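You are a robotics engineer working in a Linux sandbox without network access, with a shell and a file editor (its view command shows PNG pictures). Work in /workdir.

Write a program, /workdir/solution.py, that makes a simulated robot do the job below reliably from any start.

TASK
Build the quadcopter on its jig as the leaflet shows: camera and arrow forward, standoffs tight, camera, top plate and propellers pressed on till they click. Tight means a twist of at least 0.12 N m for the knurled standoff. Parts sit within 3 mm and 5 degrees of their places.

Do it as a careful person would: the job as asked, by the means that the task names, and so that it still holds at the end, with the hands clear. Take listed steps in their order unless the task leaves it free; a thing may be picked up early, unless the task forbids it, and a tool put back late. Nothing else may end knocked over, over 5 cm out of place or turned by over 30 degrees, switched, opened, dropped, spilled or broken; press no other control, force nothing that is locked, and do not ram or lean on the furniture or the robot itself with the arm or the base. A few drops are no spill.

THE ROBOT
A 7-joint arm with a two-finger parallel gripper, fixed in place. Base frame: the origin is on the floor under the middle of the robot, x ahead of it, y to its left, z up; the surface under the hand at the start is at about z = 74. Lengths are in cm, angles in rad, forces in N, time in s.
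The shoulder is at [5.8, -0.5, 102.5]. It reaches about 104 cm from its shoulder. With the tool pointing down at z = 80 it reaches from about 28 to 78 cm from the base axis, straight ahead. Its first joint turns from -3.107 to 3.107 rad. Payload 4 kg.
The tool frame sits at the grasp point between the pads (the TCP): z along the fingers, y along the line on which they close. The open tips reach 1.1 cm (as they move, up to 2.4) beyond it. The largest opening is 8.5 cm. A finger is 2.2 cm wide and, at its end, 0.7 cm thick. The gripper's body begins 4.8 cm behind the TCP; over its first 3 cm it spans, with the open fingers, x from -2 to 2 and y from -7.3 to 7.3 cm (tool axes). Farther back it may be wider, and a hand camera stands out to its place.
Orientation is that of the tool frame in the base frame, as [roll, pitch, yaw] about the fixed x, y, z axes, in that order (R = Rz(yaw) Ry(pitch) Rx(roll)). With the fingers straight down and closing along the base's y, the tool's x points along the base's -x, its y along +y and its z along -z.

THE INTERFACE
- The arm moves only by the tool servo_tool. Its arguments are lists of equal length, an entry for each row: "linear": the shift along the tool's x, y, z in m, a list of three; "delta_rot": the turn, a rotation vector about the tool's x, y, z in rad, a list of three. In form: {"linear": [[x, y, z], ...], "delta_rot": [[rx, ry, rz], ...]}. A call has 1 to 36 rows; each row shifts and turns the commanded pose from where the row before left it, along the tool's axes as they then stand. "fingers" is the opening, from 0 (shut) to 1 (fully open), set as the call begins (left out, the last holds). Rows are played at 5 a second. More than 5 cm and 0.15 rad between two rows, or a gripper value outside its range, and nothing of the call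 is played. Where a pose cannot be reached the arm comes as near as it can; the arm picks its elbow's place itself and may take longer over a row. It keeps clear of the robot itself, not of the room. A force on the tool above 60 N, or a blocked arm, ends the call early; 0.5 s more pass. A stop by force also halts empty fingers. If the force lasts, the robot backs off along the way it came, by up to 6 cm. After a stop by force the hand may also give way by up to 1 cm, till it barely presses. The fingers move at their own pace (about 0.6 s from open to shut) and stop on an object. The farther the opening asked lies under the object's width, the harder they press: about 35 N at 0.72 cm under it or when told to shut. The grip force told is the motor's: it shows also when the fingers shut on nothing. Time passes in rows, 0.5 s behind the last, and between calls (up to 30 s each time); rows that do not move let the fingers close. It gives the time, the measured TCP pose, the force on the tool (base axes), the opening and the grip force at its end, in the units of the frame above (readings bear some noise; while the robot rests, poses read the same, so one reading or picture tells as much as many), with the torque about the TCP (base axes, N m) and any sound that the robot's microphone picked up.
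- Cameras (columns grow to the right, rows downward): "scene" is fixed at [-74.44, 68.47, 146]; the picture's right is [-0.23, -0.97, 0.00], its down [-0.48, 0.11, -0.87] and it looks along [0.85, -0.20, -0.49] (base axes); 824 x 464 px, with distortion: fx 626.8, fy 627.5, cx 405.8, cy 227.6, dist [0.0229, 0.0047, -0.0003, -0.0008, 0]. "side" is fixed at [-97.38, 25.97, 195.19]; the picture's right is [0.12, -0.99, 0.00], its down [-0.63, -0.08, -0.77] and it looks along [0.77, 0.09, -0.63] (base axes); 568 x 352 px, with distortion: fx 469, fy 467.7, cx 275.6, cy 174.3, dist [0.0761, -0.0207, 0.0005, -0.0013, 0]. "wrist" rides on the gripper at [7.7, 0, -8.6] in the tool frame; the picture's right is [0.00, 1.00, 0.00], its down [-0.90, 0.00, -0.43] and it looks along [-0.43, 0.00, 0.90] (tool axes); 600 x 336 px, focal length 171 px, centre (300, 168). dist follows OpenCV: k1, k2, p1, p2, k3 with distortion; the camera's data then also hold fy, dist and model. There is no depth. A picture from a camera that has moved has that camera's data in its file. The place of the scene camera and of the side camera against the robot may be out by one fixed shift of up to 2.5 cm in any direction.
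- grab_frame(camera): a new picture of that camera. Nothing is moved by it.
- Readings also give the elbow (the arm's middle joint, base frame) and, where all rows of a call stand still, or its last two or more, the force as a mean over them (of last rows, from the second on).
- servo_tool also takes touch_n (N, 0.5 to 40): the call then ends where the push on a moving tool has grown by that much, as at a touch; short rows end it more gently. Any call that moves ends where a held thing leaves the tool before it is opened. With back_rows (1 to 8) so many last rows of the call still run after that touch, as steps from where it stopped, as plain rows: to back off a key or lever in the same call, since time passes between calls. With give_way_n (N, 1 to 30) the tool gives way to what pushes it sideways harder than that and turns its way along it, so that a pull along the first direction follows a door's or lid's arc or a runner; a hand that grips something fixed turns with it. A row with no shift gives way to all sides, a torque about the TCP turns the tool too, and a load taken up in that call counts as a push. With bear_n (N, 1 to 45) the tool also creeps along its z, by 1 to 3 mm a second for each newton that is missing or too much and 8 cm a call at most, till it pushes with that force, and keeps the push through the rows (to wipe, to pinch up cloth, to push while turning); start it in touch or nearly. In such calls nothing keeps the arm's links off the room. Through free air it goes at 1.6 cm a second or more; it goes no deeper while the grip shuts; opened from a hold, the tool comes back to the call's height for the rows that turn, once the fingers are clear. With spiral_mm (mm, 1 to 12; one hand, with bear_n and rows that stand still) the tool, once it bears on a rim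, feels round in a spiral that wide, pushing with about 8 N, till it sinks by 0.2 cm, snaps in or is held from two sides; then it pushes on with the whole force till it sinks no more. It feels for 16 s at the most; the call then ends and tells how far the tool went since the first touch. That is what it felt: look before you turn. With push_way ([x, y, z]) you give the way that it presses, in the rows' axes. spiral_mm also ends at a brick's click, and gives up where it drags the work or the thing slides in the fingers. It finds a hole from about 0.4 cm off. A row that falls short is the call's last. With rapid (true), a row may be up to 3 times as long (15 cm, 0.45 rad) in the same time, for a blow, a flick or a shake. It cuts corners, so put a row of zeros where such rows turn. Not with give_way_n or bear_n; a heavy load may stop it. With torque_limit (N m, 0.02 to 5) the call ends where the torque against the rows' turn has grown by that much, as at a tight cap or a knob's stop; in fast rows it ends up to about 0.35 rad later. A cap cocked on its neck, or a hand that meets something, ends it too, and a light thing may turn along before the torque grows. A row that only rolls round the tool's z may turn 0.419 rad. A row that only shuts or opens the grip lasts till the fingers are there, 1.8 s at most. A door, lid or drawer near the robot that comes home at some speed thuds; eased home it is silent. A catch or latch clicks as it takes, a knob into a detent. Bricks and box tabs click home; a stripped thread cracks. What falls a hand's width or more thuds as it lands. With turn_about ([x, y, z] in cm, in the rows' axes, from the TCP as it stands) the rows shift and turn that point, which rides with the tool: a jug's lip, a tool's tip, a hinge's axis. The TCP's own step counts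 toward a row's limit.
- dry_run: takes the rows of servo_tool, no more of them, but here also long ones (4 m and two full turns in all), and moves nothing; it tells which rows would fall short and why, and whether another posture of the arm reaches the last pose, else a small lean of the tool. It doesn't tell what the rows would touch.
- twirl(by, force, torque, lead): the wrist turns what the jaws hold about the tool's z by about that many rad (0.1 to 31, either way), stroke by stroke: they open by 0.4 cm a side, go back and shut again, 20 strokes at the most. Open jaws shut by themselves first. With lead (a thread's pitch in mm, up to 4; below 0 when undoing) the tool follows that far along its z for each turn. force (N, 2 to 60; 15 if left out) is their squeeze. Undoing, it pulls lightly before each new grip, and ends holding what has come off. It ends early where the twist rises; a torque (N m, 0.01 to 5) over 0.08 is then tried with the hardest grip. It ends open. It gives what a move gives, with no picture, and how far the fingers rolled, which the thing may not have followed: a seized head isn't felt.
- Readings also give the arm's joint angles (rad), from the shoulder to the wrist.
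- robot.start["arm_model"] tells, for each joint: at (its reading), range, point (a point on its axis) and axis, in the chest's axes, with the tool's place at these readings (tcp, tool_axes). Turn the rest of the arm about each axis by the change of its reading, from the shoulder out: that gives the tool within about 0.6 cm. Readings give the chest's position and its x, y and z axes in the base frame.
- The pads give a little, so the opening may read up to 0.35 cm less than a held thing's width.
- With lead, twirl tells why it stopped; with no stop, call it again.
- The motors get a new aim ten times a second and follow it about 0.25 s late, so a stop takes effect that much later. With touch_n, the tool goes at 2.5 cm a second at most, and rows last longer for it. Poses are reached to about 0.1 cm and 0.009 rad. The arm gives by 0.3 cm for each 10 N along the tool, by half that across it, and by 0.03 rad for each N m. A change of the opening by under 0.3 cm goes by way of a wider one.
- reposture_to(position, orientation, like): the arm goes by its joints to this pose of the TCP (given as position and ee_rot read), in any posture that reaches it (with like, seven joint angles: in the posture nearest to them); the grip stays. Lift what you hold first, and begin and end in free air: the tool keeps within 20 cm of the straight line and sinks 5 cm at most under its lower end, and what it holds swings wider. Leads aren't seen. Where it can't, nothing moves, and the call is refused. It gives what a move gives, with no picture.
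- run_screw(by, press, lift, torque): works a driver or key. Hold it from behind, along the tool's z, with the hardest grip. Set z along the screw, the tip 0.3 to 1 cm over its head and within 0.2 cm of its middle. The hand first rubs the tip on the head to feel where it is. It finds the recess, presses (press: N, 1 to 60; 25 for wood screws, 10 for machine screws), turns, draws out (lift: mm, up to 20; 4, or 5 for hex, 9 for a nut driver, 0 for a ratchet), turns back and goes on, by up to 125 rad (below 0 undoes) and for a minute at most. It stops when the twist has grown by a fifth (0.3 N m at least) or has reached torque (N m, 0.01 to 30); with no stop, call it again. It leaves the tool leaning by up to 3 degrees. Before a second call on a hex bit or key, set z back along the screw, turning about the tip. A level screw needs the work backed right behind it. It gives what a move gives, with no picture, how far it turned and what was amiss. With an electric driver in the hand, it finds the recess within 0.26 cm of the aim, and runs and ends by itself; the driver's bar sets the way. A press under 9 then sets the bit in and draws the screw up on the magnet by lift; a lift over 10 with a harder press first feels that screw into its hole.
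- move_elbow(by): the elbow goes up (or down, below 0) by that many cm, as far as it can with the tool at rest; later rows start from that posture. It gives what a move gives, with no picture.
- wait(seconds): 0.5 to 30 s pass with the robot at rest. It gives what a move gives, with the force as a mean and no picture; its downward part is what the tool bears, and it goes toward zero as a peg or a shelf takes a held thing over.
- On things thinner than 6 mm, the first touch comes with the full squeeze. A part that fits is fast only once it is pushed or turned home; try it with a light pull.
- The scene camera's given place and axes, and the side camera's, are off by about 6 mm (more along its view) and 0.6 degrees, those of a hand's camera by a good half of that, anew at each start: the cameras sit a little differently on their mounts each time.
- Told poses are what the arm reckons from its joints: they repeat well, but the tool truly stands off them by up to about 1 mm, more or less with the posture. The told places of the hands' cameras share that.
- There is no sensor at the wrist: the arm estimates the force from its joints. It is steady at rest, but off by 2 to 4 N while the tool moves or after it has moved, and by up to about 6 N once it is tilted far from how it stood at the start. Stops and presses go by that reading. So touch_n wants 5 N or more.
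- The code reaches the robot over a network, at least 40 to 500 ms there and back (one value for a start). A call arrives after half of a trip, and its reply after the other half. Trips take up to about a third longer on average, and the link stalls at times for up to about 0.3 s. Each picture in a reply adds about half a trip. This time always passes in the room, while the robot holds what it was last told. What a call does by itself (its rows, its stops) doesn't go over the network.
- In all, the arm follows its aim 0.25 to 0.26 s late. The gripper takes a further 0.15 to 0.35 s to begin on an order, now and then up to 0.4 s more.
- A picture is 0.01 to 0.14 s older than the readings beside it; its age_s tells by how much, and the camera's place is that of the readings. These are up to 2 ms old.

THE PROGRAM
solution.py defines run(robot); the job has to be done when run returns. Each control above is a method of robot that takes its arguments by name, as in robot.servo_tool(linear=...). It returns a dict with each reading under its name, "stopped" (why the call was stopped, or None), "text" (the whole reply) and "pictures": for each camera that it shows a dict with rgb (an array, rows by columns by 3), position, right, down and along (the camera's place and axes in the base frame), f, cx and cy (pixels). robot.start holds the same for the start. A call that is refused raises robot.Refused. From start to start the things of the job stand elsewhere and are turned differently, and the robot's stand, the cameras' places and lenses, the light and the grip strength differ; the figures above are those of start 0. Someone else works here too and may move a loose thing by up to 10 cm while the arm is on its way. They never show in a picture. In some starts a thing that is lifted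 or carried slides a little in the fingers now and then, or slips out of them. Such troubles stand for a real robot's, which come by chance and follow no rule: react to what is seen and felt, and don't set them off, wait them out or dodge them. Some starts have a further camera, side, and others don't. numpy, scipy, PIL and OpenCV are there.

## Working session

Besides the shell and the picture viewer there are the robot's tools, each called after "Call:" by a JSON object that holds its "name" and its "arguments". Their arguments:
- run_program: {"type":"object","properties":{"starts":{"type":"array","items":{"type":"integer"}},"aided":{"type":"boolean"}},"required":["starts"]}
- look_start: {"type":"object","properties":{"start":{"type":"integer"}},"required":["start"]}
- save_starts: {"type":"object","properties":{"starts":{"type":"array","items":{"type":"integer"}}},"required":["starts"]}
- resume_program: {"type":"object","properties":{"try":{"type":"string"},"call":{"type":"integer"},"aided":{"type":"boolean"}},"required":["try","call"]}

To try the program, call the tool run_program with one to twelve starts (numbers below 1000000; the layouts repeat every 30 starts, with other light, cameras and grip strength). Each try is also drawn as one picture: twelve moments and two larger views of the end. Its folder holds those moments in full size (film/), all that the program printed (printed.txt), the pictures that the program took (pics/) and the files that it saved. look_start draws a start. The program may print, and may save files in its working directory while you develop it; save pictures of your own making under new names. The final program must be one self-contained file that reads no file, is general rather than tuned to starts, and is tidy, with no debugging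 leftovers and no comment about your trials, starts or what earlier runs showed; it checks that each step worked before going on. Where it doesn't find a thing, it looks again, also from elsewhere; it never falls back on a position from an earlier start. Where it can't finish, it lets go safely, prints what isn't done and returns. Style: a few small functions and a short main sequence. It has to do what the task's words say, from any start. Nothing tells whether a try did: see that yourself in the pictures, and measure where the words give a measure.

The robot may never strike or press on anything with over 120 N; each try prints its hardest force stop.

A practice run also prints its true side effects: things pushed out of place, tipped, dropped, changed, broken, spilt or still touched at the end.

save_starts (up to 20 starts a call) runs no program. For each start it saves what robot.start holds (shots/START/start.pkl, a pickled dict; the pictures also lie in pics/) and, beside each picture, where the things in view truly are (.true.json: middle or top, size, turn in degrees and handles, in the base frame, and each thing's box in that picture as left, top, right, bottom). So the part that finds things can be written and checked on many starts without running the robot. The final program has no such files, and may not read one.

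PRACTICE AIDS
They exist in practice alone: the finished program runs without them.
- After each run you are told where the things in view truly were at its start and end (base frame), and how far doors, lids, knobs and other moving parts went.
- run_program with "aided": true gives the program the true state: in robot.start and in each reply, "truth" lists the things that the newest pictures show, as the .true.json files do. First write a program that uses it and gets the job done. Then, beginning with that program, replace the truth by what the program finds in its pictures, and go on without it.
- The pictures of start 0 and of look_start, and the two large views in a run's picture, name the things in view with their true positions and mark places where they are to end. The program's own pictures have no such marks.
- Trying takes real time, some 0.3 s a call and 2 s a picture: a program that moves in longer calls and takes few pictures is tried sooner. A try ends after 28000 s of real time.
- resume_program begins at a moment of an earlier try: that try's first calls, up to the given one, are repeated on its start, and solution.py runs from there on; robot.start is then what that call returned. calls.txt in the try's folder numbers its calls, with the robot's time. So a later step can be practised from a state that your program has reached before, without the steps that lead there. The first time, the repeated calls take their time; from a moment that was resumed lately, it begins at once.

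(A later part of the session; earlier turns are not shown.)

```bash
cd /workdir/dev; cat s6_search.py s7_plan.py
```

```text
# ---------------------------------------------------------------- finding the parts

CHANCE = np.random.default_rng(0)
RACKS, LEAFLET, LEAFLET_ROOM = Shape(rack_pieces(), 0.4), Shape(leaflet_pieces(), 0.7), Shape(leaflet_room(), 1.5)
SHEET, CRADLE = Shape(sheet_pieces(30), 1.0), Shape(cradle_pieces())
CLUTTER, BENCH_TOP = Shape(clutter_pieces(), 1.5), Shape([box((-32, 26), (-65, 65), (-1, 4), GREY)], 20)
SIGHTS = unit(np.random.default_rng(1).normal(size=(200, 3)))


class Thing:
    """A part, where it is believed to be. trust is the share of it that the pictures bear out."""

    def __init__(self, kind, T, trust=1.0):
        self.kind, self.shape, self.T, self.trust, self.views = kind, kind.shape, T, trust, []

    @property
    def middle(self):
        return place(self.T, self.shape.middle)

    @property
    def cloud(self):
        return place(self.T, self.shape.cloud)

    def distance(self, points):
        return self.shape.depth(place(inv(self.T), np.atleast_2d(points)))


def bodies(things):
    return [(thing.shape, thing.T) for thing in things]


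@lru_cache(None)
def patches(shape, count):
    """Some points of the skin, their normals, their paints and the area that each stands for from each of the SIGHTS."""
    painted = np.flatnonzero(shape.skin_paint != MIXED)
    index = painted[np.linspace(0, len(painted) - 1, count).astype(int)]
    points, paints = shape.skin[index], shape.skin_paint[index]
    eyes = shape.middle - 1000 * SIGHTS
    seen = [shape.cast(eye, unit(points - eye))[0] > norm(points - eye) - 0.3 for eye in eyes]
    worth = np.select([paints == DARK, paints == WHITE, paints == GOLD], [0.6, 0.6, 2.5], 1)
    area = np.float32(seen * worth * shape.pitch ** 2 * len(painted) / len(index))
    return np.float32(np.c_[points, np.ones(len(index))].T), np.float32(shape.facing[index].T), paints, area


def evidence(shape, poses, views, count=200):
    """For each pose, the area whose colours bear the shape out, and the share of the visible area that this is."""
    points, facing, paints, areas = patches(shape, count)
    total, most = 0, 0
    for view in views:
        local = np.float32(inv(view.camera) @ poses)[:, :3]
        x, y, z = (local @ points).transpose(1, 0, 2)
        scale = np.float32(view.focal) / np.maximum(z, 1)
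        column, row = (np.int32(a * scale + np.float32(c + 0.5)) for a, c in zip((x, y), view.centre))
        inside = (column > 0) & (column < view.size[0]) & (row > 0) & (row < view.size[1])
        codes = view.codes.ravel()[(row * view.size[0] + column) * inside] * inside
        sight = np.float32(np.einsum("nij,ni->nj", local[:, :, :3], unit(local @ np.r_[shape.middle, 1])))
        area = np.maximum(-sight @ facing, 0) * areas[(sight @ SIGHTS.T).argmax(1)] / len(views)
        total, most = total + (area * GAIN[paints, codes]).sum(1), most + (area * (codes > 0)).sum(1)
    return total, total / (most + 0.2)


def jittered(poses, pivot, spread):
    """Random neighbours of the poses. spread is along and about the base's axes."""
    steps = CHANCE.normal(size=(len(poses), 6)) * spread * CHANCE.uniform(0.2, 1, (len(poses), 1))
    result = poses.copy()
    result[:, :3, :3] = Rotation.from_rotvec(steps[:, 3:]).as_matrix() @ poses[:, :3, :3]
    result[:, :3, 3] += steps[:, :3] + (poses - result)[:, :3, :3] @ pivot
    return result


def breed(poses, merit, pivot, spread, rounds=8):
    """The best pose that a few rounds of choosing and jittering give."""
    for k in range(rounds):
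        best = poses[np.argsort(-merit(poses))[:max(40 - 6 * k, 8)]]
        poses = np.vstack([best, jittered(np.resize(best, (160, 4, 4)), pivot, np.array(spread) * 0.8 ** k)])
    return poses[merit(poses).argmax()]


def turned_at_random(count, yaw, tilt=0.0):
    turns = Rotation.from_rotvec(CHANCE.normal(size=(count, 3)) * [tilt, tilt, 0])
    poses = np.tile(np.eye(4), (count, 1, 1))
    poses[:, :3, :3] = (turns * Rotation.from_rotvec(CHANCE.uniform(-yaw, yaw, (count, 1)) * Z)).as_matrix()
    return poses


def find_leaflet(jig, views):
    poses = turned_at_random(1500, 0.6)
    poses[:, :2, 3] = CHANCE.uniform((-30, -25), (-12, 25), (len(poses), 2))
    T = breed(jig @ poses, lambda poses: evidence(LEAFLET, poses, views, 600)[1], np.zeros(3), (2, 3, 0, 0, 0, .1), 14)
    return fit(SHEET, T, views, (), (12, 8, 4), (1, 2, .001, .0001, .0001, .1))[0]


def sharpness(view, points):
    """How much a view's word counts at these points."""
    ray = points - view.eye
    return (view.lookup(view.codes, points) > 0) * (20 * ray[..., 2] / (ray ** 2).sum(-1)) ** 4


def votes(views, points):
    """For each vivid paint, the share of the views that show it at these points."""
    total, weight = 0, 0.002
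    for view in views:
        counts = sharpness(view, points)
        total, weight = total + counts * LIKE[:len(VIVID), view.lookup(view.codes, points)], weight + counts
    return total / weight


def seeds(shares, grid):
    """The points of the grid at which the views agree best on a paint."""
    shares = cv2.GaussianBlur(np.float32(shares), (0, 0), 0.7).reshape(grid.shape[:3])
    best = shares.max(2) + CHANCE.uniform(0, 0.01, shares.shape[:2])
    return [grid[row, column, shares[row, column].argmax()] for row, column in peaks(best, 7, 60) if best[row, column] > 0.3]


class Sighting(Thing):
    """A guess at a part, and what it is worth in the views."""

    def __init__(self, kind, T, views, floor, odds):
        super().__init__(kind, T.copy())
        self.rest, self.odds = kind.rest_of(T), odds
        self.views, self.floor, self.support = views, floor, None
        self.weigh()

    def search(self, seed):
        """Go to where the colours round the seed are explained best."""
        poses = turned_at_random(600, np.pi, 0.1) @ self.rest
        points = CHANCE.choice(self.shape.skin[self.shape.skin_paint == self.kind.paint], len(poses))
        poses[:, :3, 3] = seed - np.einsum("nij,nj->ni", poses[:, :3, :3], points)
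        self.T = breed(poses, self.merit, self.shape.middle, (.7, .7, .4, .15, .15, .25), 6)
        if self.kind.squarish:
            poses = np.array([self.polished(self.T @ yawed(quarter)) for quarter in QUARTERS])
            self.T = poses[self.merit(poses).argmax()]
        self.weigh()
        return self

    def polished(self, T):
        spread = .4, .4, .4, .12, .12, .15
        return breed(np.vstack([T[None], jittered(np.tile(T, (80, 1, 1)), self.shape.middle, spread)]), self.merit,
                     self.shape.middle, spread, 3)

    def merit(self, poses):
        """Resting poses that explain much count most. Poses that reach into the bench are lifted out of it."""
        lift = (poses[:, 2, :3] @ self.shape.corners.T).min(1) + poses[:, 2, 3] - self.floor
        poses[:, 2, 3] -= np.minimum(lift, 0)
        area, share = evidence(self.shape, poses, self.views)
        tilt = np.arccos(np.clip(poses[:, 2, :3] @ self.rest[2, :3], -1, 1))
        return area * abs(share) * (1 - 0.3 * np.minimum(tilt, 1) - 0.03 * np.clip(lift, 0, 3) - 0.2 * (self.rest[2, 2] < 1))

    def weigh(self):
        self.worth = self.odds * self.merit(self.T[None])[0] * (0.4 + (0.7 if self.support is None else self.support))
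        if self.kind is CLAMP:  # Only its cradle tells it from the bottom plate.
            self.worth *= 0.55 + 0.6 * ramp(evidence(CRADLE, self.T[None], self.views)[1][0], 0, 0.5)
        self.area, self.trust = (float(a[0]) for a in evidence(self.shape, self.T[None], self.views))

    def sharpen(self, others):
        """Fit the edges."""
        self.T, self.support = fit(self.shape, self.polished(self.T), self.views, others, (4, 3, 2), (.5, .5, .5, .2, .2, .2))
        self.weigh()


def best_views(views, point):
    return sorted(views, key=lambda view: -sharpness(view, point))[:4]


def detect(wanted, views, jig, low, high, others=(), expected=(), unlikely=(), cell=0.5):
    """The parts between two corners of the jig's frame, no more of a kind than are wanted.
    What one part explains is not counted for the next."""
    def guess(kind, T, point):
        return Sighting(kind, T, best_views(views, point), jig[2, 3], 0.7 if kind in unlikely else 1)

    grid = place(jig, np.stack(np.meshgrid(np.arange(low[0], high[0], cell), np.arange(low[1], high[1], cell),
                                           np.arange(0.5, high[2], 1.1)), -1))
    found, wanted = [], Counter(wanted)
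    for paint, shares in zip(VIVID, votes(views, grid)):
        rivals = [guess(thing.kind, thing.T, thing.middle) for thing in expected if thing.kind.paint == paint]
        for seed in seeds(shares, grid):
            if any(thing.distance(seed) < 0.3 for thing in found) or votes(best_views(views, seed), seed)[paint] < 0.25:
                continue
            for kind in (kind for kind in +wanted if kind.paint == paint):
                for rest in kind.rests:
                    if not any(r.kind is kind and r.trust > 0.8 and r.distance(seed) < 0.7 for r in rivals):
                        rivals.append(guess(kind, rest, seed).search(seed))
        while rivals := [r for r in rivals if wanted[r.kind] and r.trust > 0.25 and r.area > 0.15 * r.kind.area]:
            best = max(rivals, key=lambda r: r.worth)
            if best.support is None:
                best.sharpen([*others, *bodies(found)])
                note('  ?', best.kind.name, fp(inv(jig) @ best.T), 'area %.1f of %.1f trust %.2f sup %.2f' % (best.area, best.kind.area, best.trust, best.support)) if VERBOSE else 0  #dev
                continue
            rivals.remove(best)
            if best.support > 0.15:
                found.append(Thing(best.kind, best.T, best.trust * best.support))
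                wanted[best.kind] -= 1
                for view in views:
                    view.disregard(bodies([best]))
                for rival in rivals:
                    rival.weigh()
    return found


def identify(thing, views, others, floor, bonus=0.0):
    """Fit the part's pose and those that look like it. Gives the best of them and its support."""
    def rated(start, head_start=0.0):
        T, share = fit(thing.shape, start, views, others, (5, 3, 2, 2), (.5, .5, .5, .2, .2, .2))
        cloud = place(T, thing.shape.cloud)
        height = cloud[:, 2].min() - floor
        air = min(height, *(shape.depth(place(inv(P), cloud)).min() for shape, P in others if overlap(shape, P, cloud)), 9)
        return share + head_start - 0.3 * ramp(air, 0.2, 0.5) - 0.3 * ramp(-height, 0.2, 0.5), T, share

    return max([rated(thing.T, bonus), *(rated(thing.T @ guise) for guise in thing.kind.guises)], key=lambda r: r[0])[1:]


def overlap(shape, T, cloud):
    return norm(cloud - place(T, shape.middle)).min() < shape.radius + 1


# ---------------------------------------------------------------- planning

CARRY = 9.5
PLAY = 0.9
STEEPEST = 1.0
MAP_CORNER, MAP_CELL, MAP_SIZE = np.array([-32, -67]), 0.5, (124, 268)


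def posture_cost(T):
    """How awkward these poses of the tool are for the arm; inf where it can't take them."""
    up, ahead = -T[..., :3, 2], T[..., :3, 0]
    wrist = T[..., :3, 3] + WRIST * up - SHOULDER
    span, azimuth = norm(wrist), np.arctan2(wrist[..., 1], wrist[..., 0])
    droop = np.arccos(np.clip((span ** 2 + FOREARM ** 2 - UPPER_ARM ** 2) / (2 * span * FOREARM), -1, 1))
    pitch = np.arcsin(wrist[..., 2] / span) - droop
    flat = (up[..., 0] + 1j * up[..., 1]) * np.exp(-1j * azimuth)
    wrist_bend = (flat.real + 1j * up[..., 2]) * -np.exp(-1j * pitch)
    level = ahead - ahead[..., 2:] / (1.000001 + up[..., 2:]) * (up + Z)
    heading = wrap(np.arctan2(level[..., 1], level[..., 0]) - azimuth)
    lean = np.arccos(np.clip(up[..., 2], -1, 1))
    roll = abs(heading - 0.4 * flat.imag) + 0.4 * lean
    able = (span > NEAREST) & (span < FARTHEST) & (wrist_bend.real > -0.35) & (roll < 2.8) & (lean < STEEPEST + 0.15)
    strain = 0.4 * ramp(span, FARTHEST - 3, FARTHEST) + 0.5 * ramp(roll, 2, 2.8) + 0.8 * ramp(wrist_bend.imag, -0.1, 0.3)
    return np.where(able, lean + strain, np.inf)


def within_reach(T):
    """The pose, shifted toward or away from the shoulder if need be."""
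    wrist = place(T, -WRIST * Z) - SHOULDER
    near, far = (np.sqrt(max(span ** 2 - wrist[2] ** 2, 400)) for span in (NEAREST, FARTHEST))
    radius = norm(wrist[:2])
    return shifted(T, wrist * [1, 1, 0] * (np.clip(radius, near, far) / radius - 1))


def lowest(T, corners):
    return (T[..., 2, :3] @ corners.T).min(-1) + T[..., 2, 3]


def hull_of(width):
    return hand_shape(round(min(width, 8.5), 1))


def clearance(T, width, cloud):
    """The gap between the hand and the points that it does not pass over."""
    hull = hull_of(width)
    local = place(inv(T), cloud[cloud[:, 2] > lowest(T, hull.corners) - 0.02])
    return hull.depth(local[(abs(local[:, :2]) < 11).all(1)]).min(initial=9)


def crowding(T, width, cloud):
    """The cost of working the fingers here; inf where they would hit something."""
    room = min(clearance(T, width + PLAY, cloud), clearance(T, width, cloud))
    return np.inf if room < 0.08 else 1.5 * ramp(room, 0.7, 0) ** 2


def grounded(T, shape, level=0):
    return shifted(T, (level - lowest(T, shape.corners)) * Z)


def setting_down(kind, held, width, give=0.0):
    """The most upright way to let go of a held part on the bench: its pose then, the rest it falls to, and the cost."""
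    for rest in kind.rests:
        lean = swing(-(rest @ inv(held))[:3, 2], Z)
        excess = max(norm(lean) - STEEPEST - give, 0)
        T = grounded(pose(turn=unit(lean) * excess) @ rest, kind.shape)
        steady = kind.steady if tilt_of(rest) < 0.1 else 0.4
        if excess < steady + 0.06 + give and lowest(T @ inv(held), hull_of(width).corners) > -0.08 - 3 * give:
            return T, rest, tilt_of(rest) + 0.5 * excess
    return grounded(kind.rests[0], kind.shape), kind.rests[0], np.inf


class Grip:
    """A pose of the tool in a part's frame."""

    def __init__(self, kind, T, width, cost):
        self.kind, self.pose, self.width = kind, T, width
        self.lean = np.arccos(np.clip(-T[2, 2], -1, 1))
        blind = T[:2, 0] @ T[:2, 3] > 5
        self.cost = cost + 0.3 * blind

    @cached_property
    def extra(self):
        """What it costs if the grip can't stand the part upright; inf if the hand would hit the part itself."""
        cloud = place(inv(self.pose), self.kind.shape.cloud)
        if any(hull_of(self.width + play).depth(cloud).min() < room for play, room in ((0, -.05), (.3, .03), (PLAY, .03))):
            return np.inf
        return 2 * setting_down(self.kind, inv(self.pose), self.width)[2]


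@lru_cache(None)
def pad_poses(width, height, steep):
    """Poses of the tool on a handle, leaning about the line of closing, each with what it costs."""
    line, poses = np.linspace(0.01, height, 12)[:, None] * Z, []
    for flip, lean in product((0, np.pi), np.arange(-9, 10) * np.pi / 18):
        T = yawed(flip) @ DOWN @ pose(turn=lean * Y)
        low = -np.sign(T[2, 0] + 1e-9)
        corner, inward = (1.1 * low, 0, reach_of_tips(width)), -low * np.sign(T[0, 0])
        aslant = steep and abs(lean) > 0.6
        offsets = (.9, .6, .3, -.3, -.6) if aslant else [max(0.3, 1.1 - 1.7 * abs(lean))] * int(abs(lean) < 0.9)
        for offset, level in product(offsets, (-.4, 0, .2, .4, .6)[1 - aslant:]):
            G = pose((-inward * offset, 0, level * height)) @ T @ inv(pose(corner))
            on_pad = place(inv(G), line)
            share = np.mean((abs(on_pad[:, 0]) < 1.11) & (on_pad[:, 2] < corner[2]))
            if share > 0.3:
                poses.append((G, 0.5 * abs(lean) + 3 * (1 - share) ** 2 + 0.2 * abs(level)))
    return poses


@lru_cache(None)
def grips_of(kind):
    return [Grip(kind, frame @ G, width, cost + more) for frame, width, height, cost in kind.handles
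            for G, more in pad_poses(width, height, len(kind.rests) > 1)]


def righting_grips(kind, rest):
    """Poses of the tool, one of each direction, that take a part from this rest and can stand it upright."""
    rest, poses = grounded(rest, kind.shape), {}
    for grip in grips_of(kind):
        direction = tuple(grip.pose[:3, :3].round(2).ravel())
        if direction not in poses and grip.lean < STEEPEST + kind.steady + 0.06:
            if lowest(rest @ grip.pose, hull_of(grip.width).corners) > 0.05 and grip.extra < 1.5:
                poses[direction] = rest @ grip.pose
    return np.reshape(list(poses.values()), (-1, 4, 4))


Plan = namedtuple("Plan", "grip seat cost")


def choose_grip(thing, cloud, floor, failures, seats=None):
    """The cheapest grip on the thing. With seats, only one that also works at one of them."""
    limit = 0.01 if thing.kind is STANDOFF else 0.36
    grips = [grip for grip in grips_of(thing.kind) if seats is None or grip.lean < limit]
    if seats is not None and any(sits_over(thing, seat) for seat in seats):
        seats = seats[[np.argmax(seats[:, :3, 0] @ thing.T[:3, 0])]]
    poses = np.array([grip.pose for grip in grips])
    tools = thing.T @ poses
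    costs = [grip.cost for grip in grips] + posture_cost(tools) + 0.1 * posture_cost(shifted(tools, 3 * Z))
    for T in failures:
        costs += 1.2 * (norm(tools[:, :3, 3] - T[:3, 3]) < 1.5) * (abs(tools[:, :3, 1] @ T[:3, 1]) > 0.95)
    there = np.zeros((1, len(grips)))
    if seats is not None:
        there = posture_cost(seats[:, None] @ poses) + posture_cost(shifted(seats[:, None] @ poses, 3 * Z))
    near = cloud[norm(cloud - thing.middle) < 40]
    best = Plan(None, None, np.inf)
    for i in np.argsort(costs + there.min(0)):
        grip = grips[i]
        if costs[i] + there[:, i].min() >= best.cost:
            break
        if lowest(tools[i], hull_of(grip.width).corners) < floor or costs[i] + grip.extra >= best.cost:
            continue
        cost = costs[i] + grip.extra + crowding(tools[i], grip.width, near)
        for k in np.argsort(there[:, i]):
            if cost + there[k, i] < best.cost:
                seat = None if seats is None else seats[k]
                total = cost + there[k, i] + (0 if seat is None else crowding(seat @ grip.pose, grip.width, cloud))
                if total < best.cost:
                    best = Plan(grip, seat, total)
    return best


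def sits_over(thing, seat):
    """Whether the part is already on the studs, pins or socket of its seat."""
    off = gap(thing.T, seat, thing.shape.middle)
    turned = 0 if thing.kind.spins else abs(off[5])
    return norm(off[:2]) < 0.25 and -0.4 < off[2] < thing.kind.entry and tilt_of(thing.T) < 0.12 and turned < 0.08


def overhang(upper, lower):
    """How many points of one thing lie over the other."""
    if norm(upper.middle - lower.middle) > upper.shape.radius + lower.shape.radius:
        return 0
    eye, points = place(inv(lower.T), lower.middle + 1000 * Z), place(inv(lower.T), upper.cloud)
    distance = lower.shape.cast(eye, unit(points - eye))[0]
    return np.sum(np.isfinite(distance) & (distance > norm(points - eye)))


class Bench:
    """What is known of the bench: the jig, the leaflet, the loose parts and the fitted ones."""

    def __init__(self, jig, leaflet):
        self.jig, self.leaflet, self.floor = jig, leaflet, jig[2, 3]
        self.loose, self.built, self.lifted, self.failures, self.doubts, self.bad_spots = [], [], [], [], [], []
        self.fixed = [(JIG, jig), (RACKS, jig)]
        self.fixed_cloud = np.vstack([place(T, shape.cloud) for shape, T in [*self.fixed, (LEAFLET_ROOM, leaflet)]])
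        self.airframe = [Thing(kind, jig @ seat) for kind, seat in STEPS]

    def bodies(self, without=None):
        return self.fixed + bodies(thing for thing in self.built + self.loose if thing is not without)

    def cloud(self, things):
        return np.vstack([self.fixed_cloud, *(thing.cloud for thing in self.built + things)])

    def others(self, thing):
        return [other for other in self.loose if other is not thing]

    def wanted(self):
        return Counter(kind for kind, _ in STEPS) - Counter(thing.kind for thing in self.built)

    def update(self, views, point=None, radius=65):
        """Find the loose parts anew, all of them or those round a point."""
        middle = np.zeros(2) if point is None else place(inv(self.jig), point)[:2]
        low, high = np.maximum(middle - radius, (-30, -64)), np.minimum(middle + radius, (25, 64))
        near = [thing for thing in self.loose if abs(place(inv(self.jig), thing.middle)[:2] - middle).max() < radius]
        far = [thing for thing in self.loose if thing not in near]
        for view in views:
            view.confine([(BENCH_TOP, self.jig)])
            view.disregard([(LEAFLET_ROOM, self.leaflet), *bodies(self.built + far)])
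        unseen = self.wanted() - Counter(thing.kind for thing in far if thing.trust > 0.4 and not self.doubted(thing))
        fresh = detect(self.wanted(), views, self.jig, low, (*high, 8 if self.built else 4),
                       self.fixed + bodies(self.built + far), near, [kind for kind in self.wanted() if not unseen[kind]])
        ranked = sorted(fresh + far, key=lambda thing: self.doubted(thing) - thing.trust - 0.25 * (thing in fresh))
        self.loose = [thing for kind, count in self.wanted().items() for thing in [t for t in ranked if t.kind is kind][:count]]
        return [thing for thing in fresh if thing in self.loose]

    def doubted(self, thing):
        """Whether eyes or fingers have twice failed to find such a part here."""
        return sum(doubt.kind is thing.kind and norm(doubt.middle - thing.middle) < 2.5 for doubt in self.doubts) > 1

    def lying_on(self, thing):
        return [other for other in self.others(thing) if overhang(other, thing) > max(3, overhang(thing, other))]

    def plan(self, thing, seats=None):
        return choose_grip(thing, self.cloud(self.others(thing)), self.floor, self.failures, seats)

    def first_to_move(self, thing, waiting=()):
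        """The part that has to go first for this one to come free: itself, one on it, one beside it, or None."""
        hindering, free = self.lying_on(thing), self.plan(thing).grip is not None
        if not free and (grip := choose_grip(thing, self.cloud([]), self.floor, self.failures).grip):
            hindering += sorted(self.others(thing), key=lambda t: clearance(thing.T @ grip.pose, grip.width + PLAY, t.cloud))[:1]
        for other in hindering:
            if other not in waiting and (first := self.first_to_move(other, (*waiting, thing))):
                return first
        return thing if free else None

    def in_the_way(self, seat):
        """The loose parts that are on the jig or close to a seat."""
        def on_jig(thing):
            return abs(place(inv(self.jig), thing.cloud)[:, :2]).max(1).min() < 9.5

        return [t for t in self.loose if (on_jig(t) or seat.distance(t.cloud).min() < 1) and not self.doubted(t)]

    def cells(self, points):
        """Where the points are on a map of the bench."""
        index = np.int32((place(inv(self.jig), points)[..., :2] - MAP_CORNER) / MAP_CELL)
        return tuple(np.moveaxis(np.clip(index, 0, np.array(MAP_SIZE) - 1), -1, 0))

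    def ceiling(self):
        """A map of the height at which a part can be carried."""
        cloud = np.vstack([place(T, shape.cloud) for shape, T in [*self.bodies(), (CLUTTER, self.jig)]])
        heights = np.full(MAP_SIZE, self.floor + 3.9)
        np.maximum.at(heights, self.cells(cloud), cloud[:, 2])
        return cv2.dilate(heights, np.ones((13, 13))) + 1.3

    def room(self):
        """A map of the distance from anything that a part should not be put on."""
        free = np.zeros(MAP_SIZE, np.uint8)
        free[28:110, 8:-8] = 1
        unsearched = self.lifted if len(self.loose) + len(self.built) + 1 < len(STEPS) else []
        free[self.cells(self.cloud(self.loose + self.airframe + unsearched))] = 0
        return cv2.distanceTransform(cv2.erode(free, np.ones((2, 2))), cv2.DIST_L2, 3) * MAP_CELL

    def free_spot(self, load, width, start):
        """A pose on the bare bench for the held part, from which it is easy to take again."""
        room, (release, rest, _) = self.room(), setting_down(load.kind, load.T, width, 0.06)
        spots = place(self.jig, np.array(list(product(np.arange(-16, 23, 1.0), np.arange(-60, 60, 1.0), [0]))))
        away = norm((spots - SHOULDER)[:, :2])
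        spots = spots[(room[self.cells(spots)] > 1.5) & (away > 32) & (away < 66)]
        frames = turned_at_random(6000, np.pi)
        frames[:, :3, 3] = CHANCE.choice(spots, len(frames))
        frames = frames @ pose(-place(release, load.shape.middle) * [1, 1, 0])
        poses, rim = frames @ release, thinned(load.shape.cloud, 1.5)
        gaps = room[self.cells(np.einsum("nij,mj->nmi", poses[:, :3, :3], rim) + poses[:, None, :3, 3])].min(1)
        tools = poses @ inv(load.T)
        costs = (posture_cost(tools) + 0.1 * posture_cost(shifted(tools, 6 * Z)) + 3 * ramp(gaps, 4, 0) ** 2
                 + 0.008 * norm(tools[:, :3, 3] - start) + ramp(norm((poses[:, :3, 3] - SHOULDER)[:, :2]), 64, 72))
        if tilt_of(rest) > 0.1:
            costs += posture_cost(frames[:, None] @ righting_grips(load.kind, rest)).min(1, initial=4) + 2 * ramp(gaps, 7, 0)
        for point in self.bad_spots:
            costs += 2 * (norm(poses[:, :3, 3] - point) < 8)
        cloud = self.cloud(self.loose)
        order = np.argsort(costs + 50 * (gaps < 0.4))[:25]
        return poses[min(order, key=lambda i: costs[i] + min(crowding(tools[i], width, cloud), 9))]
```

```bash
cd /workdir/dev; cat s8_act.py
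```

```text
# ---------------------------------------------------------------- handling parts

PROBES = [polar(reach, angle) for reach, count in ((0.17, 3), (0.32, 5))
          for k in range(count) for angle in (k * np.pi / count, k * np.pi / count + np.pi)]


class Trouble(Exception):
    """A step went otherwise than planned."""


class Worker:
    """The hand at the bench. `load` is the part in the fingers, posed in the tool's frame."""

    def __init__(self, hand, bench):
        self.hand, self.bench, self.load, self.grip_width = hand, bench, None, 0
        _W[:] = [self]  #dev

    # -------- moving

    def points(self):
        """Points all over the hand and its load, in the tool's frame."""
        hulls = [hull_of(width) for width in (self.hand.width, 1.5)]
        load = [place(self.load.T, self.load.shape.cloud)] if self.load else []
        return np.vstack([*(hull.corners for hull in hulls), hulls[0].cloud, *load])

    def raised(self, T, level=CARRY, way=Z):
        """The pose, drawn back along a way till the hand and its load are above a level."""
        return shifted(T, way / way[2] * max(0, self.bench.floor + level - lowest(T, self.points())))

    def clears_leaflet(self, T):
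        points = np.vstack([self.points(), hull_of(8.5).cloud])
        return LEAFLET_ROOM.depth(place(inv(self.bench.leaflet) @ T, points)).min() > 0.5

    def forward(self, T):
        """The pose, brought toward the robot till it is level with the jig."""
        return shifted(T, self.bench.jig[:3, 0] * max(0, -place(inv(self.bench.jig), T[:3, 3])[0]))

    def route(self, *stops):
        """Poses over the stops, clear of all that stands on the bench. A load is kept low."""
        path = [stops[0], *(T for A, B in zip(stops, stops[1:]) for T in between(A, B, 4.2, 0.135))]
        ceiling, points = np.maximum(self.bench.ceiling(), 0 if self.load else self.bench.floor + CARRY), self.points()
        needed = []
        for T in path:
            swept = place(within_reach(T), points)
            needed.append(T[2, 3] + max(0, (ceiling[self.bench.cells(swept)] - swept[:, 2]).max()))
        return [within_reach(shifted(T, (max(needed[max(k - 1, 0):k + 2]) - T[2, 3]) * Z)) for k, T in enumerate(path)]

    def travel(self, goal, **options):
        """Rise and go over the goal, round the leaflet."""
        for _ in range(2):
            A = self.hand.aim
            for via in ([], [self.forward(A)], [self.forward(goal)], [self.forward(A), self.forward(goal)]):
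                path = self.route(A, *via, goal)
                if all(map(self.clears_leaflet, path[1:-1])):
                    break
            forced_drop(self, path)  #dev
            arrived = self.hand.go(*path, step=4.9, **options)
            self.check_load()
            if arrived:
                return
            note('travel short', extra(self.hand), self.hand.joints.round(2))  #dev
            self.straighten()
        raise Trouble("the arm does not get there")

    def straighten(self):
        """Rise, and bring the elbow up and the wrist back from its stops."""
        hand = self.hand
        hand.go(self.raised(hand.aim, CARRY + 3))
        hand.play([hand.aim @ yawed(share * hand.joints[6]) for share in np.linspace(0, 0.15, 5)])
        for level, lean in ((18, 0), (28, 0), (38, 1.1)):
            hand.go(within_reach(self.raised(self.forward(hand.aim), level)))
            ahead = bearing(hand.aim)
            upright = over(45, ahead, self.bench.floor + level + 6, 0)
            if hand.unfold(tool_pose(upright[:3, 3], ahead, polar(lean, ahead - np.pi / 2))):
                break
        note(' straight', hand.joints.round(2))  #dev
        self.check_load()

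    def move(self, *goals, **options):
        arrived = self.hand.go(*goals, **options)
        self.check_load()
        if not arrived:
            raise Trouble(f"the arm stopped: {self.hand.stopped}")

    def feel(self, goal, step, force=7):
        """Go toward the goal till something is touched. Tells how far it still is."""
        self.hand.go(goal, step=step, touch_n=force)
        self.check_load()
        return norm((self.hand.tool - goal)[:3, 3])

    @property
    def slipped(self):
        return "left the tool" in (self.hand.stopped or "") or self.hand.width < 0.5 * self.grip_width

    def check_load(self):
        if self.load and self.slipped:
            raise Trouble("the part slipped out")

    # -------- looking

    def look(self):
        return self.hand.look((BENCH, self.bench.jig))

    def viewpoint(self, T, point):
        """The pose, shifted till the leaflet neither touches the hand nor hides the point."""
        leaflet = self.bench.leaflet
        side = place(inv(leaflet), point)[1]
        way = leaflet[:3, 1] * np.sign(side) if abs(side) > 22 else leaflet[:3, 0]
        for shift in range(40):
            goal = within_reach(shifted(T, shift * way))
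            sight = place(inv(leaflet), np.linspace(place(goal, LENS), point, 12)[:-2])
            if self.clears_leaflet(goal) and (shift > 10 or LEAFLET_ROOM.depth(sight).min() > 1):
                return goal
        return within_reach(self.forward(T))

    def views_of(self, point, level=CARRY, offsets=((0, 5.5), (10, 0), (0, -5.5))):
        """Pictures of a point from some places above it."""
        if self.hand.twisted:
            self.straighten()
        away = (point - SHOULDER) * [1, 1, 0]
        roll = np.clip(wrap(lean_and_heading(self.hand.aim)[1] - bearing(self.hand.aim)), -1.6, 1.6)
        lean = np.interp(norm(away), (22, 32, 62, 90), (-.25, 0, 0, .7)) * np.cross(unit(away), Z)
        T = tool_pose(point, np.arctan2(away[1], away[0]) + roll, lean)
        views = []
        for x, y in offsets:
            self.travel(self.viewpoint(self.raised(T @ pose((-x, y, 0)), level, -T[:3, 2]), point), fingers=1)
            views.append(self.look())
        return views

    def look_round(self, point):
        fresh = self.bench.update(self.views_of(point, 16, ((-6, 8), (10, 0), (-6, -8))), point, 18)
        note('look round', place(inv(self.bench.jig), point).round(0), [(t.kind.name[:6], round(float(t.trust), 2)) for t in fresh])  #dev

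    def survey(self):
        self.travel(over(45, bearing(self.hand.aim), self.bench.floor + 21, 1.57), fingers=1)
        self.bench.update(survey(self.hand, self.bench.jig))
        report(self.bench)  #dev

    def examine(self, thing):
        """The part as close views show it, or None if it isn't there."""
        bench, views = self.bench, self.views_of(thing.middle)
        fresh = bench.update(views, thing.middle, 9)
        found = min((t for t in fresh if t.kind is thing.kind), key=lambda t: norm(t.middle - thing.middle), default=thing)
        needed = 0.3 if found in fresh else 0.55 if all(t.distance(thing.middle) > 0.3 for t in fresh) else np.inf
        found.views, bench.loose = views, bench.others(found)
        if needed < 1 and self.refit(found) > needed:
            bench.loose.append(found)
            return found
        note(' not found', thing.kind.name, fp(inv(self.bench.jig) @ thing.T), needed, off_truth(thing))  #dev
        bench.doubts.append(Thing(thing.kind, thing.T))
        self.look_round(thing.middle)

    def refit(self, thing, bonus=0.0):
        """Fit the part to its views, lying level if they allow it. Gives the support."""
        others, shape, floor = self.bench.bodies(thing), thing.shape, self.bench.floor
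        T, share = identify(thing, thing.views, others, floor, bonus)
        if thing.kind is STANDOFF and abs(T[2, 2]) < 0.7:
            T = T @ yawed(np.arctan2(-T[2, 0], T[2, 1]))
        turn = swing(T[:3, :3] @ thing.kind.rest_of(T)[2, :3], Z)
        if norm(turn) < 0.2:
            level = nudged(T, np.r_[0, 0, 0, turn], place(T, shape.middle))
            level, its_share = fit(shape, level, thing.views, others, (2, 2), (.5, .5, .5, 1e-4, 1e-4, .2))
            T = level if its_share > share - 0.03 else T
        thing.T = grounded(T, shape, floor) if lowest(T, shape.corners) < floor + 0.25 else T
        note(' fit', thing.kind.name, fp(inv(self.bench.jig) @ thing.T), 'sup %.2f' % share, off_truth(thing))  #dev
        return share

    def refit_load(self):
        """See how the part sits in the fingers. If it is not where it was, it is looked for where it can have slid to."""
        view, load, others = self.look(), self.load, self.bench.bodies()
        tool, pads = view.tool, reach_of_tips(self.grip_width) * Z - Z

        def attempt(x=0, z=0, swivel=0, spin=0, slack=(.2, .1, .2, .04, .15, .06)):
            start = nudged(load.T, np.r_[x, 0, z, swivel * Y], pads) @ yawed(spin)
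            T, share = fit(load.shape, tool @ start, [view], others, (4, 3, 2, 2), slack, axes=tool[:3, :3])
            off = gap(inv(tool) @ T, load.T, place(inv(load.T), pads))
            return share - 0.15 * norm(off[:3]) - 0.25 * norm(off[3:]), share, inv(tool) @ T

        firm, loose = attempt(slack=(.06, .06, .06, .02, .04, .04)), attempt()
        best = loose if loose[1] > firm[1] + 0.06 else firm
        if best[0] < (0.3 if load.kind is STANDOFF else 0.55):
            slides = [*product((-.4, 0, .4), (0, .4, .8), (-.5, -.25, 0, .25, .5)), *product([0], [0], [0], (-.27, -.13, .13, .27))]
            other = max((attempt(*slide) for slide in slides), key=lambda a: a[0])
            note('  wide %.2f %.2f' % (best[0], other[0]))  #dev
            best = other if other[0] > best[0] + 0.12 else best
        note(' held', fm(gap(best[2], load.T, load.shape.middle)), 'sup %.2f w %.2f' % (best[1], self.hand.width), off_truth(Thing(load.kind, tool @ best[2])))  #dev
        if best[1] < 0.25:
            raise Trouble("the part is not seen in the fingers")
        load.T = best[2]

    # -------- taking and putting down

    def approach(self, thing, grip):
        """Bring the fingers over the part and look at it once more. Gives the pose of the tool on it."""
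        goal = thing.T @ grip.pose
        back, top = -goal[:3, 2], thing.cloud[:, 2].max() - self.bench.floor
        self.travel(self.raised(goal, CARRY, back), fingers=min(1, (grip.width + PLAY) / 8.5))
        self.move(self.raised(shifted(goal, 3 * back), top + 0.5, back), step=2.5)
        view, before = self.look(), thing.T
        edges = Edges(thing.shape, before, view, self.bench.bodies(thing), 3)
        note(' hover col %.2f sup %.2f n %d' % (evidence(thing.shape, thing.T[None], [view])[1][0], support([edges], thing.T), len(edges.points)))  #dev
        if evidence(thing.shape, before[None], [view])[1][0] < 0.1 or support([edges], before) < 0.22:
            raise Trouble("the part has moved")
        thing.views.append(view)
        self.refit(thing, 0.05)
        thing.views = []
        if norm(turn_of(thing.T @ inv(before))) > 0.7:
            raise Trouble("the part lies otherwise")
        return thing.T @ grip.pose

    def grasp(self, thing, grip):
        hand, goal = self.hand, self.approach(thing, grip)
        back = -goal[:3, 2]
        self.bench.failures.append(goal)
        self.move(shifted(goal, back * ((hand.aim - goal)[:3, 3] @ back)))
        if self.feel(shifted(goal, 0.4 * back), 0.5, 8) > 0.3 or self.feel(goal, 0.2, 9) > 0.3:
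            raise Trouble("the fingers met something")
        hand.open(0, 3)
        note(' shut', '%.2f of %.2f' % (hand.width, grip.width), hand.force.round(0))  #dev
        if not -0.35 < hand.width - grip.width < 0.35:
            hand.open(max(hand.width, grip.width) + PLAY)
            self.bench.doubts.append(Thing(thing.kind, thing.T))
            raise Trouble("the grip has the wrong width")
        self.bench.loose.remove(thing)
        self.load, self.grip_width = Thing(thing.kind, inv(hand.tool) @ thing.T), grip.width

    def lift(self):
        if self.load.kind in (BOTTOM, CLAMP, TOP):
            self.bench.lifted.append(Thing(self.load.kind, self.hand.tool @ self.load.T))
        if self.feel(shifted(self.hand.aim, 1.5 * Z), 0.5, 20) > 0.5:
            self.let_go()
            raise Trouble("the part is caught")
        self.travel(self.hand.aim)
        self.refit_load()
        self.bench.failures.pop()

    def let_go(self):
        """Open the fingers a little and draw them back. Gives the part as it was left."""
        thing, self.load = Thing(self.load.kind, self.hand.tool @ self.load.T, 0.6), None
        if self.hand.width < self.grip_width + 0.5:
            self.hand.open(self.grip_width + PLAY, 2)
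        self.withdraw()
        return thing

    def withdraw(self):
        back = -self.hand.aim[:3, 2]
        if lowest(self.hand.aim, self.points()) < self.bench.floor + CARRY - 0.5:
            self.hand.go(shifted(self.hand.aim, 2 * back), step=1)
            self.hand.go(within_reach(self.raised(self.hand.aim, CARRY, back)))

    def put_aside(self, look=True):
        """Stand the held part on a free spot."""
        bench = self.bench
        spot = bench.free_spot(self.load, self.grip_width, self.hand.aim[:3, 3])
        bench.bad_spots.append(spot[:3, 3])
        self.travel(spot @ inv(self.load.T))
        if look:
            self.refit_load()
        goal = self.raised(spot @ inv(self.load.T), 0)
        spare = lowest(goal, hull_of(self.grip_width).corners) - bench.floor
        self.move(shifted(goal, 2.5 * Z), step=2.5)
        if self.feel(shifted(goal, 0.4 * Z), 0.5) > 0.6:
            raise Trouble("the spot is taken")
        self.feel(shifted(goal, -np.clip(spare, 0.1, 0.6) * Z), 0.12, 6)
        note(' aside', fp(inv(self.bench.jig) @ spot), fm(gap(self.hand.tool @ self.load.T, spot, np.zeros(3))), self.hand.force.round(0))  #dev
        bench.bad_spots.pop()
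        bench.loose.append(self.let_go())

    def topple(self, thing):
        """Push over a propeller that stands on its nose. Tells whether there was room for that."""
        bench, across = self.bench, unit(np.cross(thing.T[:3, 0], Z))
        cloud, base = bench.cloud(bench.others(thing)), lowest(thing.T, thing.shape.corners)
        hub = np.r_[thing.middle[:2], base + 1.15 + reach_of_tips(0)]
        sweeps = [[tool_pose(hub + reach * way, np.arctan2(across[1], across[0]) + side) for reach in (-2.3, 0.2)]
                  for way in (across, -across) if way @ thing.T[:3, 2] < 0.2 for side in (-np.pi / 2, np.pi / 2)]
        costs = [sum(posture_cost(T) + crowding(T, 0, cloud) for T in sweep) for sweep in sweeps]
        if base > bench.floor + 0.8 or min(costs) == np.inf:
            return False
        start, end = sweeps[np.argmin(costs)]
        note(' topple', fp(inv(bench.jig) @ thing.T))  #dev
        self.travel(start, fingers=0)
        self.move(shifted(start, 3 * Z), step=2.5)
        if self.feel(start, 0.5) < 0.3:
            self.feel(end, 0.25)
            self.move(start, step=1)
        self.withdraw()
        return True

    def recover(self):
        """Get the hand free and empty, and see what lies under it."""
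        for _ in range(3):
            with suppress(Trouble):
                if self.load and not self.slipped:
                    return self.put_aside(look=False)
        if self.load and not self.slipped:
            self.hand.go(shifted(self.hand.aim, (self.bench.floor - lowest(self.hand.aim, self.points())) * Z), step=0.5, touch_n=7)
        point = place(self.hand.tool @ self.load.T, self.load.shape.middle) if self.load else self.hand.tool[:3, 3].copy()
        point[2] = self.bench.floor + 1
        if self.load:
            self.let_go()
        self.withdraw()
        with suppress(Trouble):
            self.look_round(point)

    # -------- fitting

    def height(self, seat):
        return (self.hand.tool @ self.load.T)[2, 3] - seat[2, 3]

    def bear(self, force, rows, **options):
        """Push down with a force, then ease off."""
        hand = self.hand
        hand.play([hand.aim] * rows, bear_n=force, push_way=(-hand.aim[2, :3]).tolist(), **options)
        hand.aim = shifted(hand.tool, -0.03 * max(hand.force[2], 0) * Z)
        note(' bear', force, options, hand.force.round(0), extra(hand))  #dev
        self.check_load()
        hand.play([shifted(hand.aim, 0.03 * max(hand.force[2] - 4, 0) * Z)])

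    def probe(self, seat):
        """While the part stands on a stud's tip, lift it and try beside that. Rubbing would drag the loose frame along."""
        goal, entry = seat @ inv(self.load.T), self.load.kind.entry
        for offset in PROBES:
            if self.height(seat) < entry - 0.6:
                break
            beside = goal @ pose(offset)
            self.move(shifted(self.hand.aim, (entry + 0.5 - self.height(seat)) * Z), shifted(beside, (entry + 0.5) * Z))
            self.feel(shifted(beside, -0.15 * Z), 0.25)
            note(' probe', fm(gap(self.hand.tool @ self.load.T, seat, np.zeros(3))))  #dev
        if self.load.kind.stop < self.height(seat) < entry - 0.6:
            self.let_go()
            raise Trouble("the part sticks on its way down")

    def spiral(self, seat):
        """Rub the part round on its rim, for as long as it sinks."""
        for _ in range(3):
            before = self.height(seat)
            if before > self.load.kind.stop:
                self.bear(20 if self.load.kind.clicks else 10, 3, spiral_mm=3)
                note(' after', fm(gap(self.hand.tool @ self.load.T, seat, np.zeros(3))))  #dev
            if self.height(seat) > before - 0.2:
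                break

    def lower(self, seat):
        """Let the held part down, feeling for its place if it stands up. Tells whether it got there."""
        goal, kind = seat @ inv(self.load.T), self.load.kind
        self.feel(shifted(goal, self.height(seat) * Z), 0.25)
        self.feel(shifted(goal, -0.15 * Z), 0.25)
        note(' down', fm(gap(self.hand.tool @ self.load.T, seat, np.zeros(3))), self.hand.force.round(0), extra(self.hand))  #dev
        self.probe(seat) if kind.on_studs else self.spiral(seat)
        return self.height(seat) <= kind.stop

    def thread(self, seat):
        """Bring the held part down over its studs, pins or socket."""
        kind = self.load.kind
        self.travel(shifted(seat, (kind.entry + 0.8) * Z) @ inv(self.load.T))
        for _ in range(3):
            self.move(shifted(seat, (kind.entry + 0.8) * Z) @ inv(self.load.T), step=2.5)
            self.refit_load()
            goal = seat @ inv(self.load.T)
            if tilt_of(goal @ DOWN) > 0.55 or clearance(goal, self.grip_width, self.bench.cloud([])) < -0.25:
                raise Trouble("the part has shifted in the fingers")
            self.move(shifted(goal, (kind.entry + 0.4) * Z))
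            if self.lower(seat):
                return
        raise Trouble("the part does not go on")

    def click(self, seat, clicks):
        """Press till a click has been heard. Without one, the part has to stand a light pull."""
        for force in (15, 25, 35):
            if self.hand.clicks == clicks:
                self.bear(force, 8)
                note(' pressed', fm(gap(self.hand.tool @ self.load.T, seat, np.zeros(3))))  #dev
        if self.hand.clicks == clicks and self.feel(shifted(self.hand.aim, 0.9 * Z), 0.1) < 0.2:
            raise Trouble("the part does not click")

    def centre(self, seat):
        """Take up the play of the arm that the held propeller is on. Gives the propeller's pose."""
        here, jig = (self.hand.tool @ self.load.T)[:3, 3], self.bench.jig
        off = (min((place(jig, polar(14, a)) for a in DIAGONALS), key=lambda p: norm(p - here)) - here) * [1, 1, 0]
        if norm(off) > 0.15:
            self.feel(shifted(self.hand.aim, off), 0.06)
            note(' centre', (off * 10).round(1), self.hand.force.round(0), extra(self.hand))  #dev
        return shifted(seat, (self.hand.tool @ self.load.T - seat)[:3, 3] * [1, 1, 0])

    def tighten(self, seat):
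        """Screw the standoff down, with the hand on its axis."""
        hand = self.hand
        if norm((hand.tool - seat)[:2, 3]) > 0.15 or tilt_of(hand.tool @ DOWN) > 0.04:
            note(' recentre', (hand.tool - seat)[:2, 3].round(2), round(tilt_of(hand.tool @ DOWN), 2))  #dev
            load, self.load = self.load, None
            hand.open(self.grip_width + PLAY, 2)
            self.move(tool_pose(place(seat, 4.7 * Z), lean_and_heading(hand.aim)[1]), step=0.5)
            self.load = Thing(STANDOFF, inv(hand.tool) @ shifted(seat, 0.4 * Z))
        for _ in range(5):
            hand.read(hand.robot.twirl(by=21, force=15, torque=0.2, lead=0.8))
            hand.aim = hand.tool
            note(' twirl', fm(gap(self.hand.tool @ self.load.T, seat, np.zeros(3)))[:16], extra(hand))  #dev
            if "rose to the torque" in hand.text:
                return
        self.let_go()
        raise Trouble("the standoff does not get tight")

    def confirm(self, thing):
        """Check that a part sits on its seat, the right way round."""
        views, others = [self.look()], self.bench.bodies()
        for _ in range(2):
            T, share = fit(thing.shape, thing.T, views, others, (5, 3, 2), (.3, .3, .3, .1, .1, .1))
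            off = gap(T, thing.T, thing.shape.middle)
            rival = max((fit(thing.shape, T @ guise, views, others, (3, 2))[1] for guise in thing.kind.guises), default=0)
            note(' end', fm(off), 'sup %.2f rival %.2f col %.2f' % (share, rival, evidence(thing.shape, thing.T[None], views)[1][0]), off_truth(thing))  #dev
            if share > max(0.35, rival - 0.06) and norm(off[:3]) < 0.28 and norm(off[3:5 if thing.kind is STANDOFF else 6]) < 0.08:
                return self.bench.built.append(thing)
            views = views + self.views_of(thing.middle) if len(views) == 1 else views
        raise Trouble("the part is not on its seat")

    def install(self, thing, plan):
        """Take the part to its seat, unless it is there already, and make it fast."""
        self.grasp(thing, plan.grip)
        clicks, seat = self.hand.clicks, plan.seat
        if not (sits_over(thing, seat) and self.lower(seat)):
            self.lift()
            self.thread(seat)
        if thing.kind.clicks:
            self.click(seat, clicks)
        if thing.kind in PROPELLERS:
            seat = self.centre(seat)
        if thing.kind is STANDOFF:
            self.tighten(seat)
        self.let_go()
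        self.confirm(Thing(thing.kind, seat))

    def find_seat(self, seat, carriers):
        """Move a seat to where the part that carries it is: the airframe has some play."""
        carrier = min((t for t in self.bench.built if t.kind in carriers), key=lambda t: norm(t.middle - seat.middle))
        views = self.views_of(seat.middle)
        T, share = fit(carrier.shape, carrier.T, views, self.bench.bodies(carrier), (4, 3, 2), (.05, .05, .05, 1e-4, 1e-4, .05))
        note(' seat', fm(gap(T, carrier.T, place(inv(carrier.T), seat.middle))), 'sup %.2f' % share)  #dev
        if share > 0.4:
            seat.T, carrier.T = shifted(seat.T, (T @ inv(carrier.T) @ seat.T - seat.T)[:3, 3] * [1, 1, 0]), T
```

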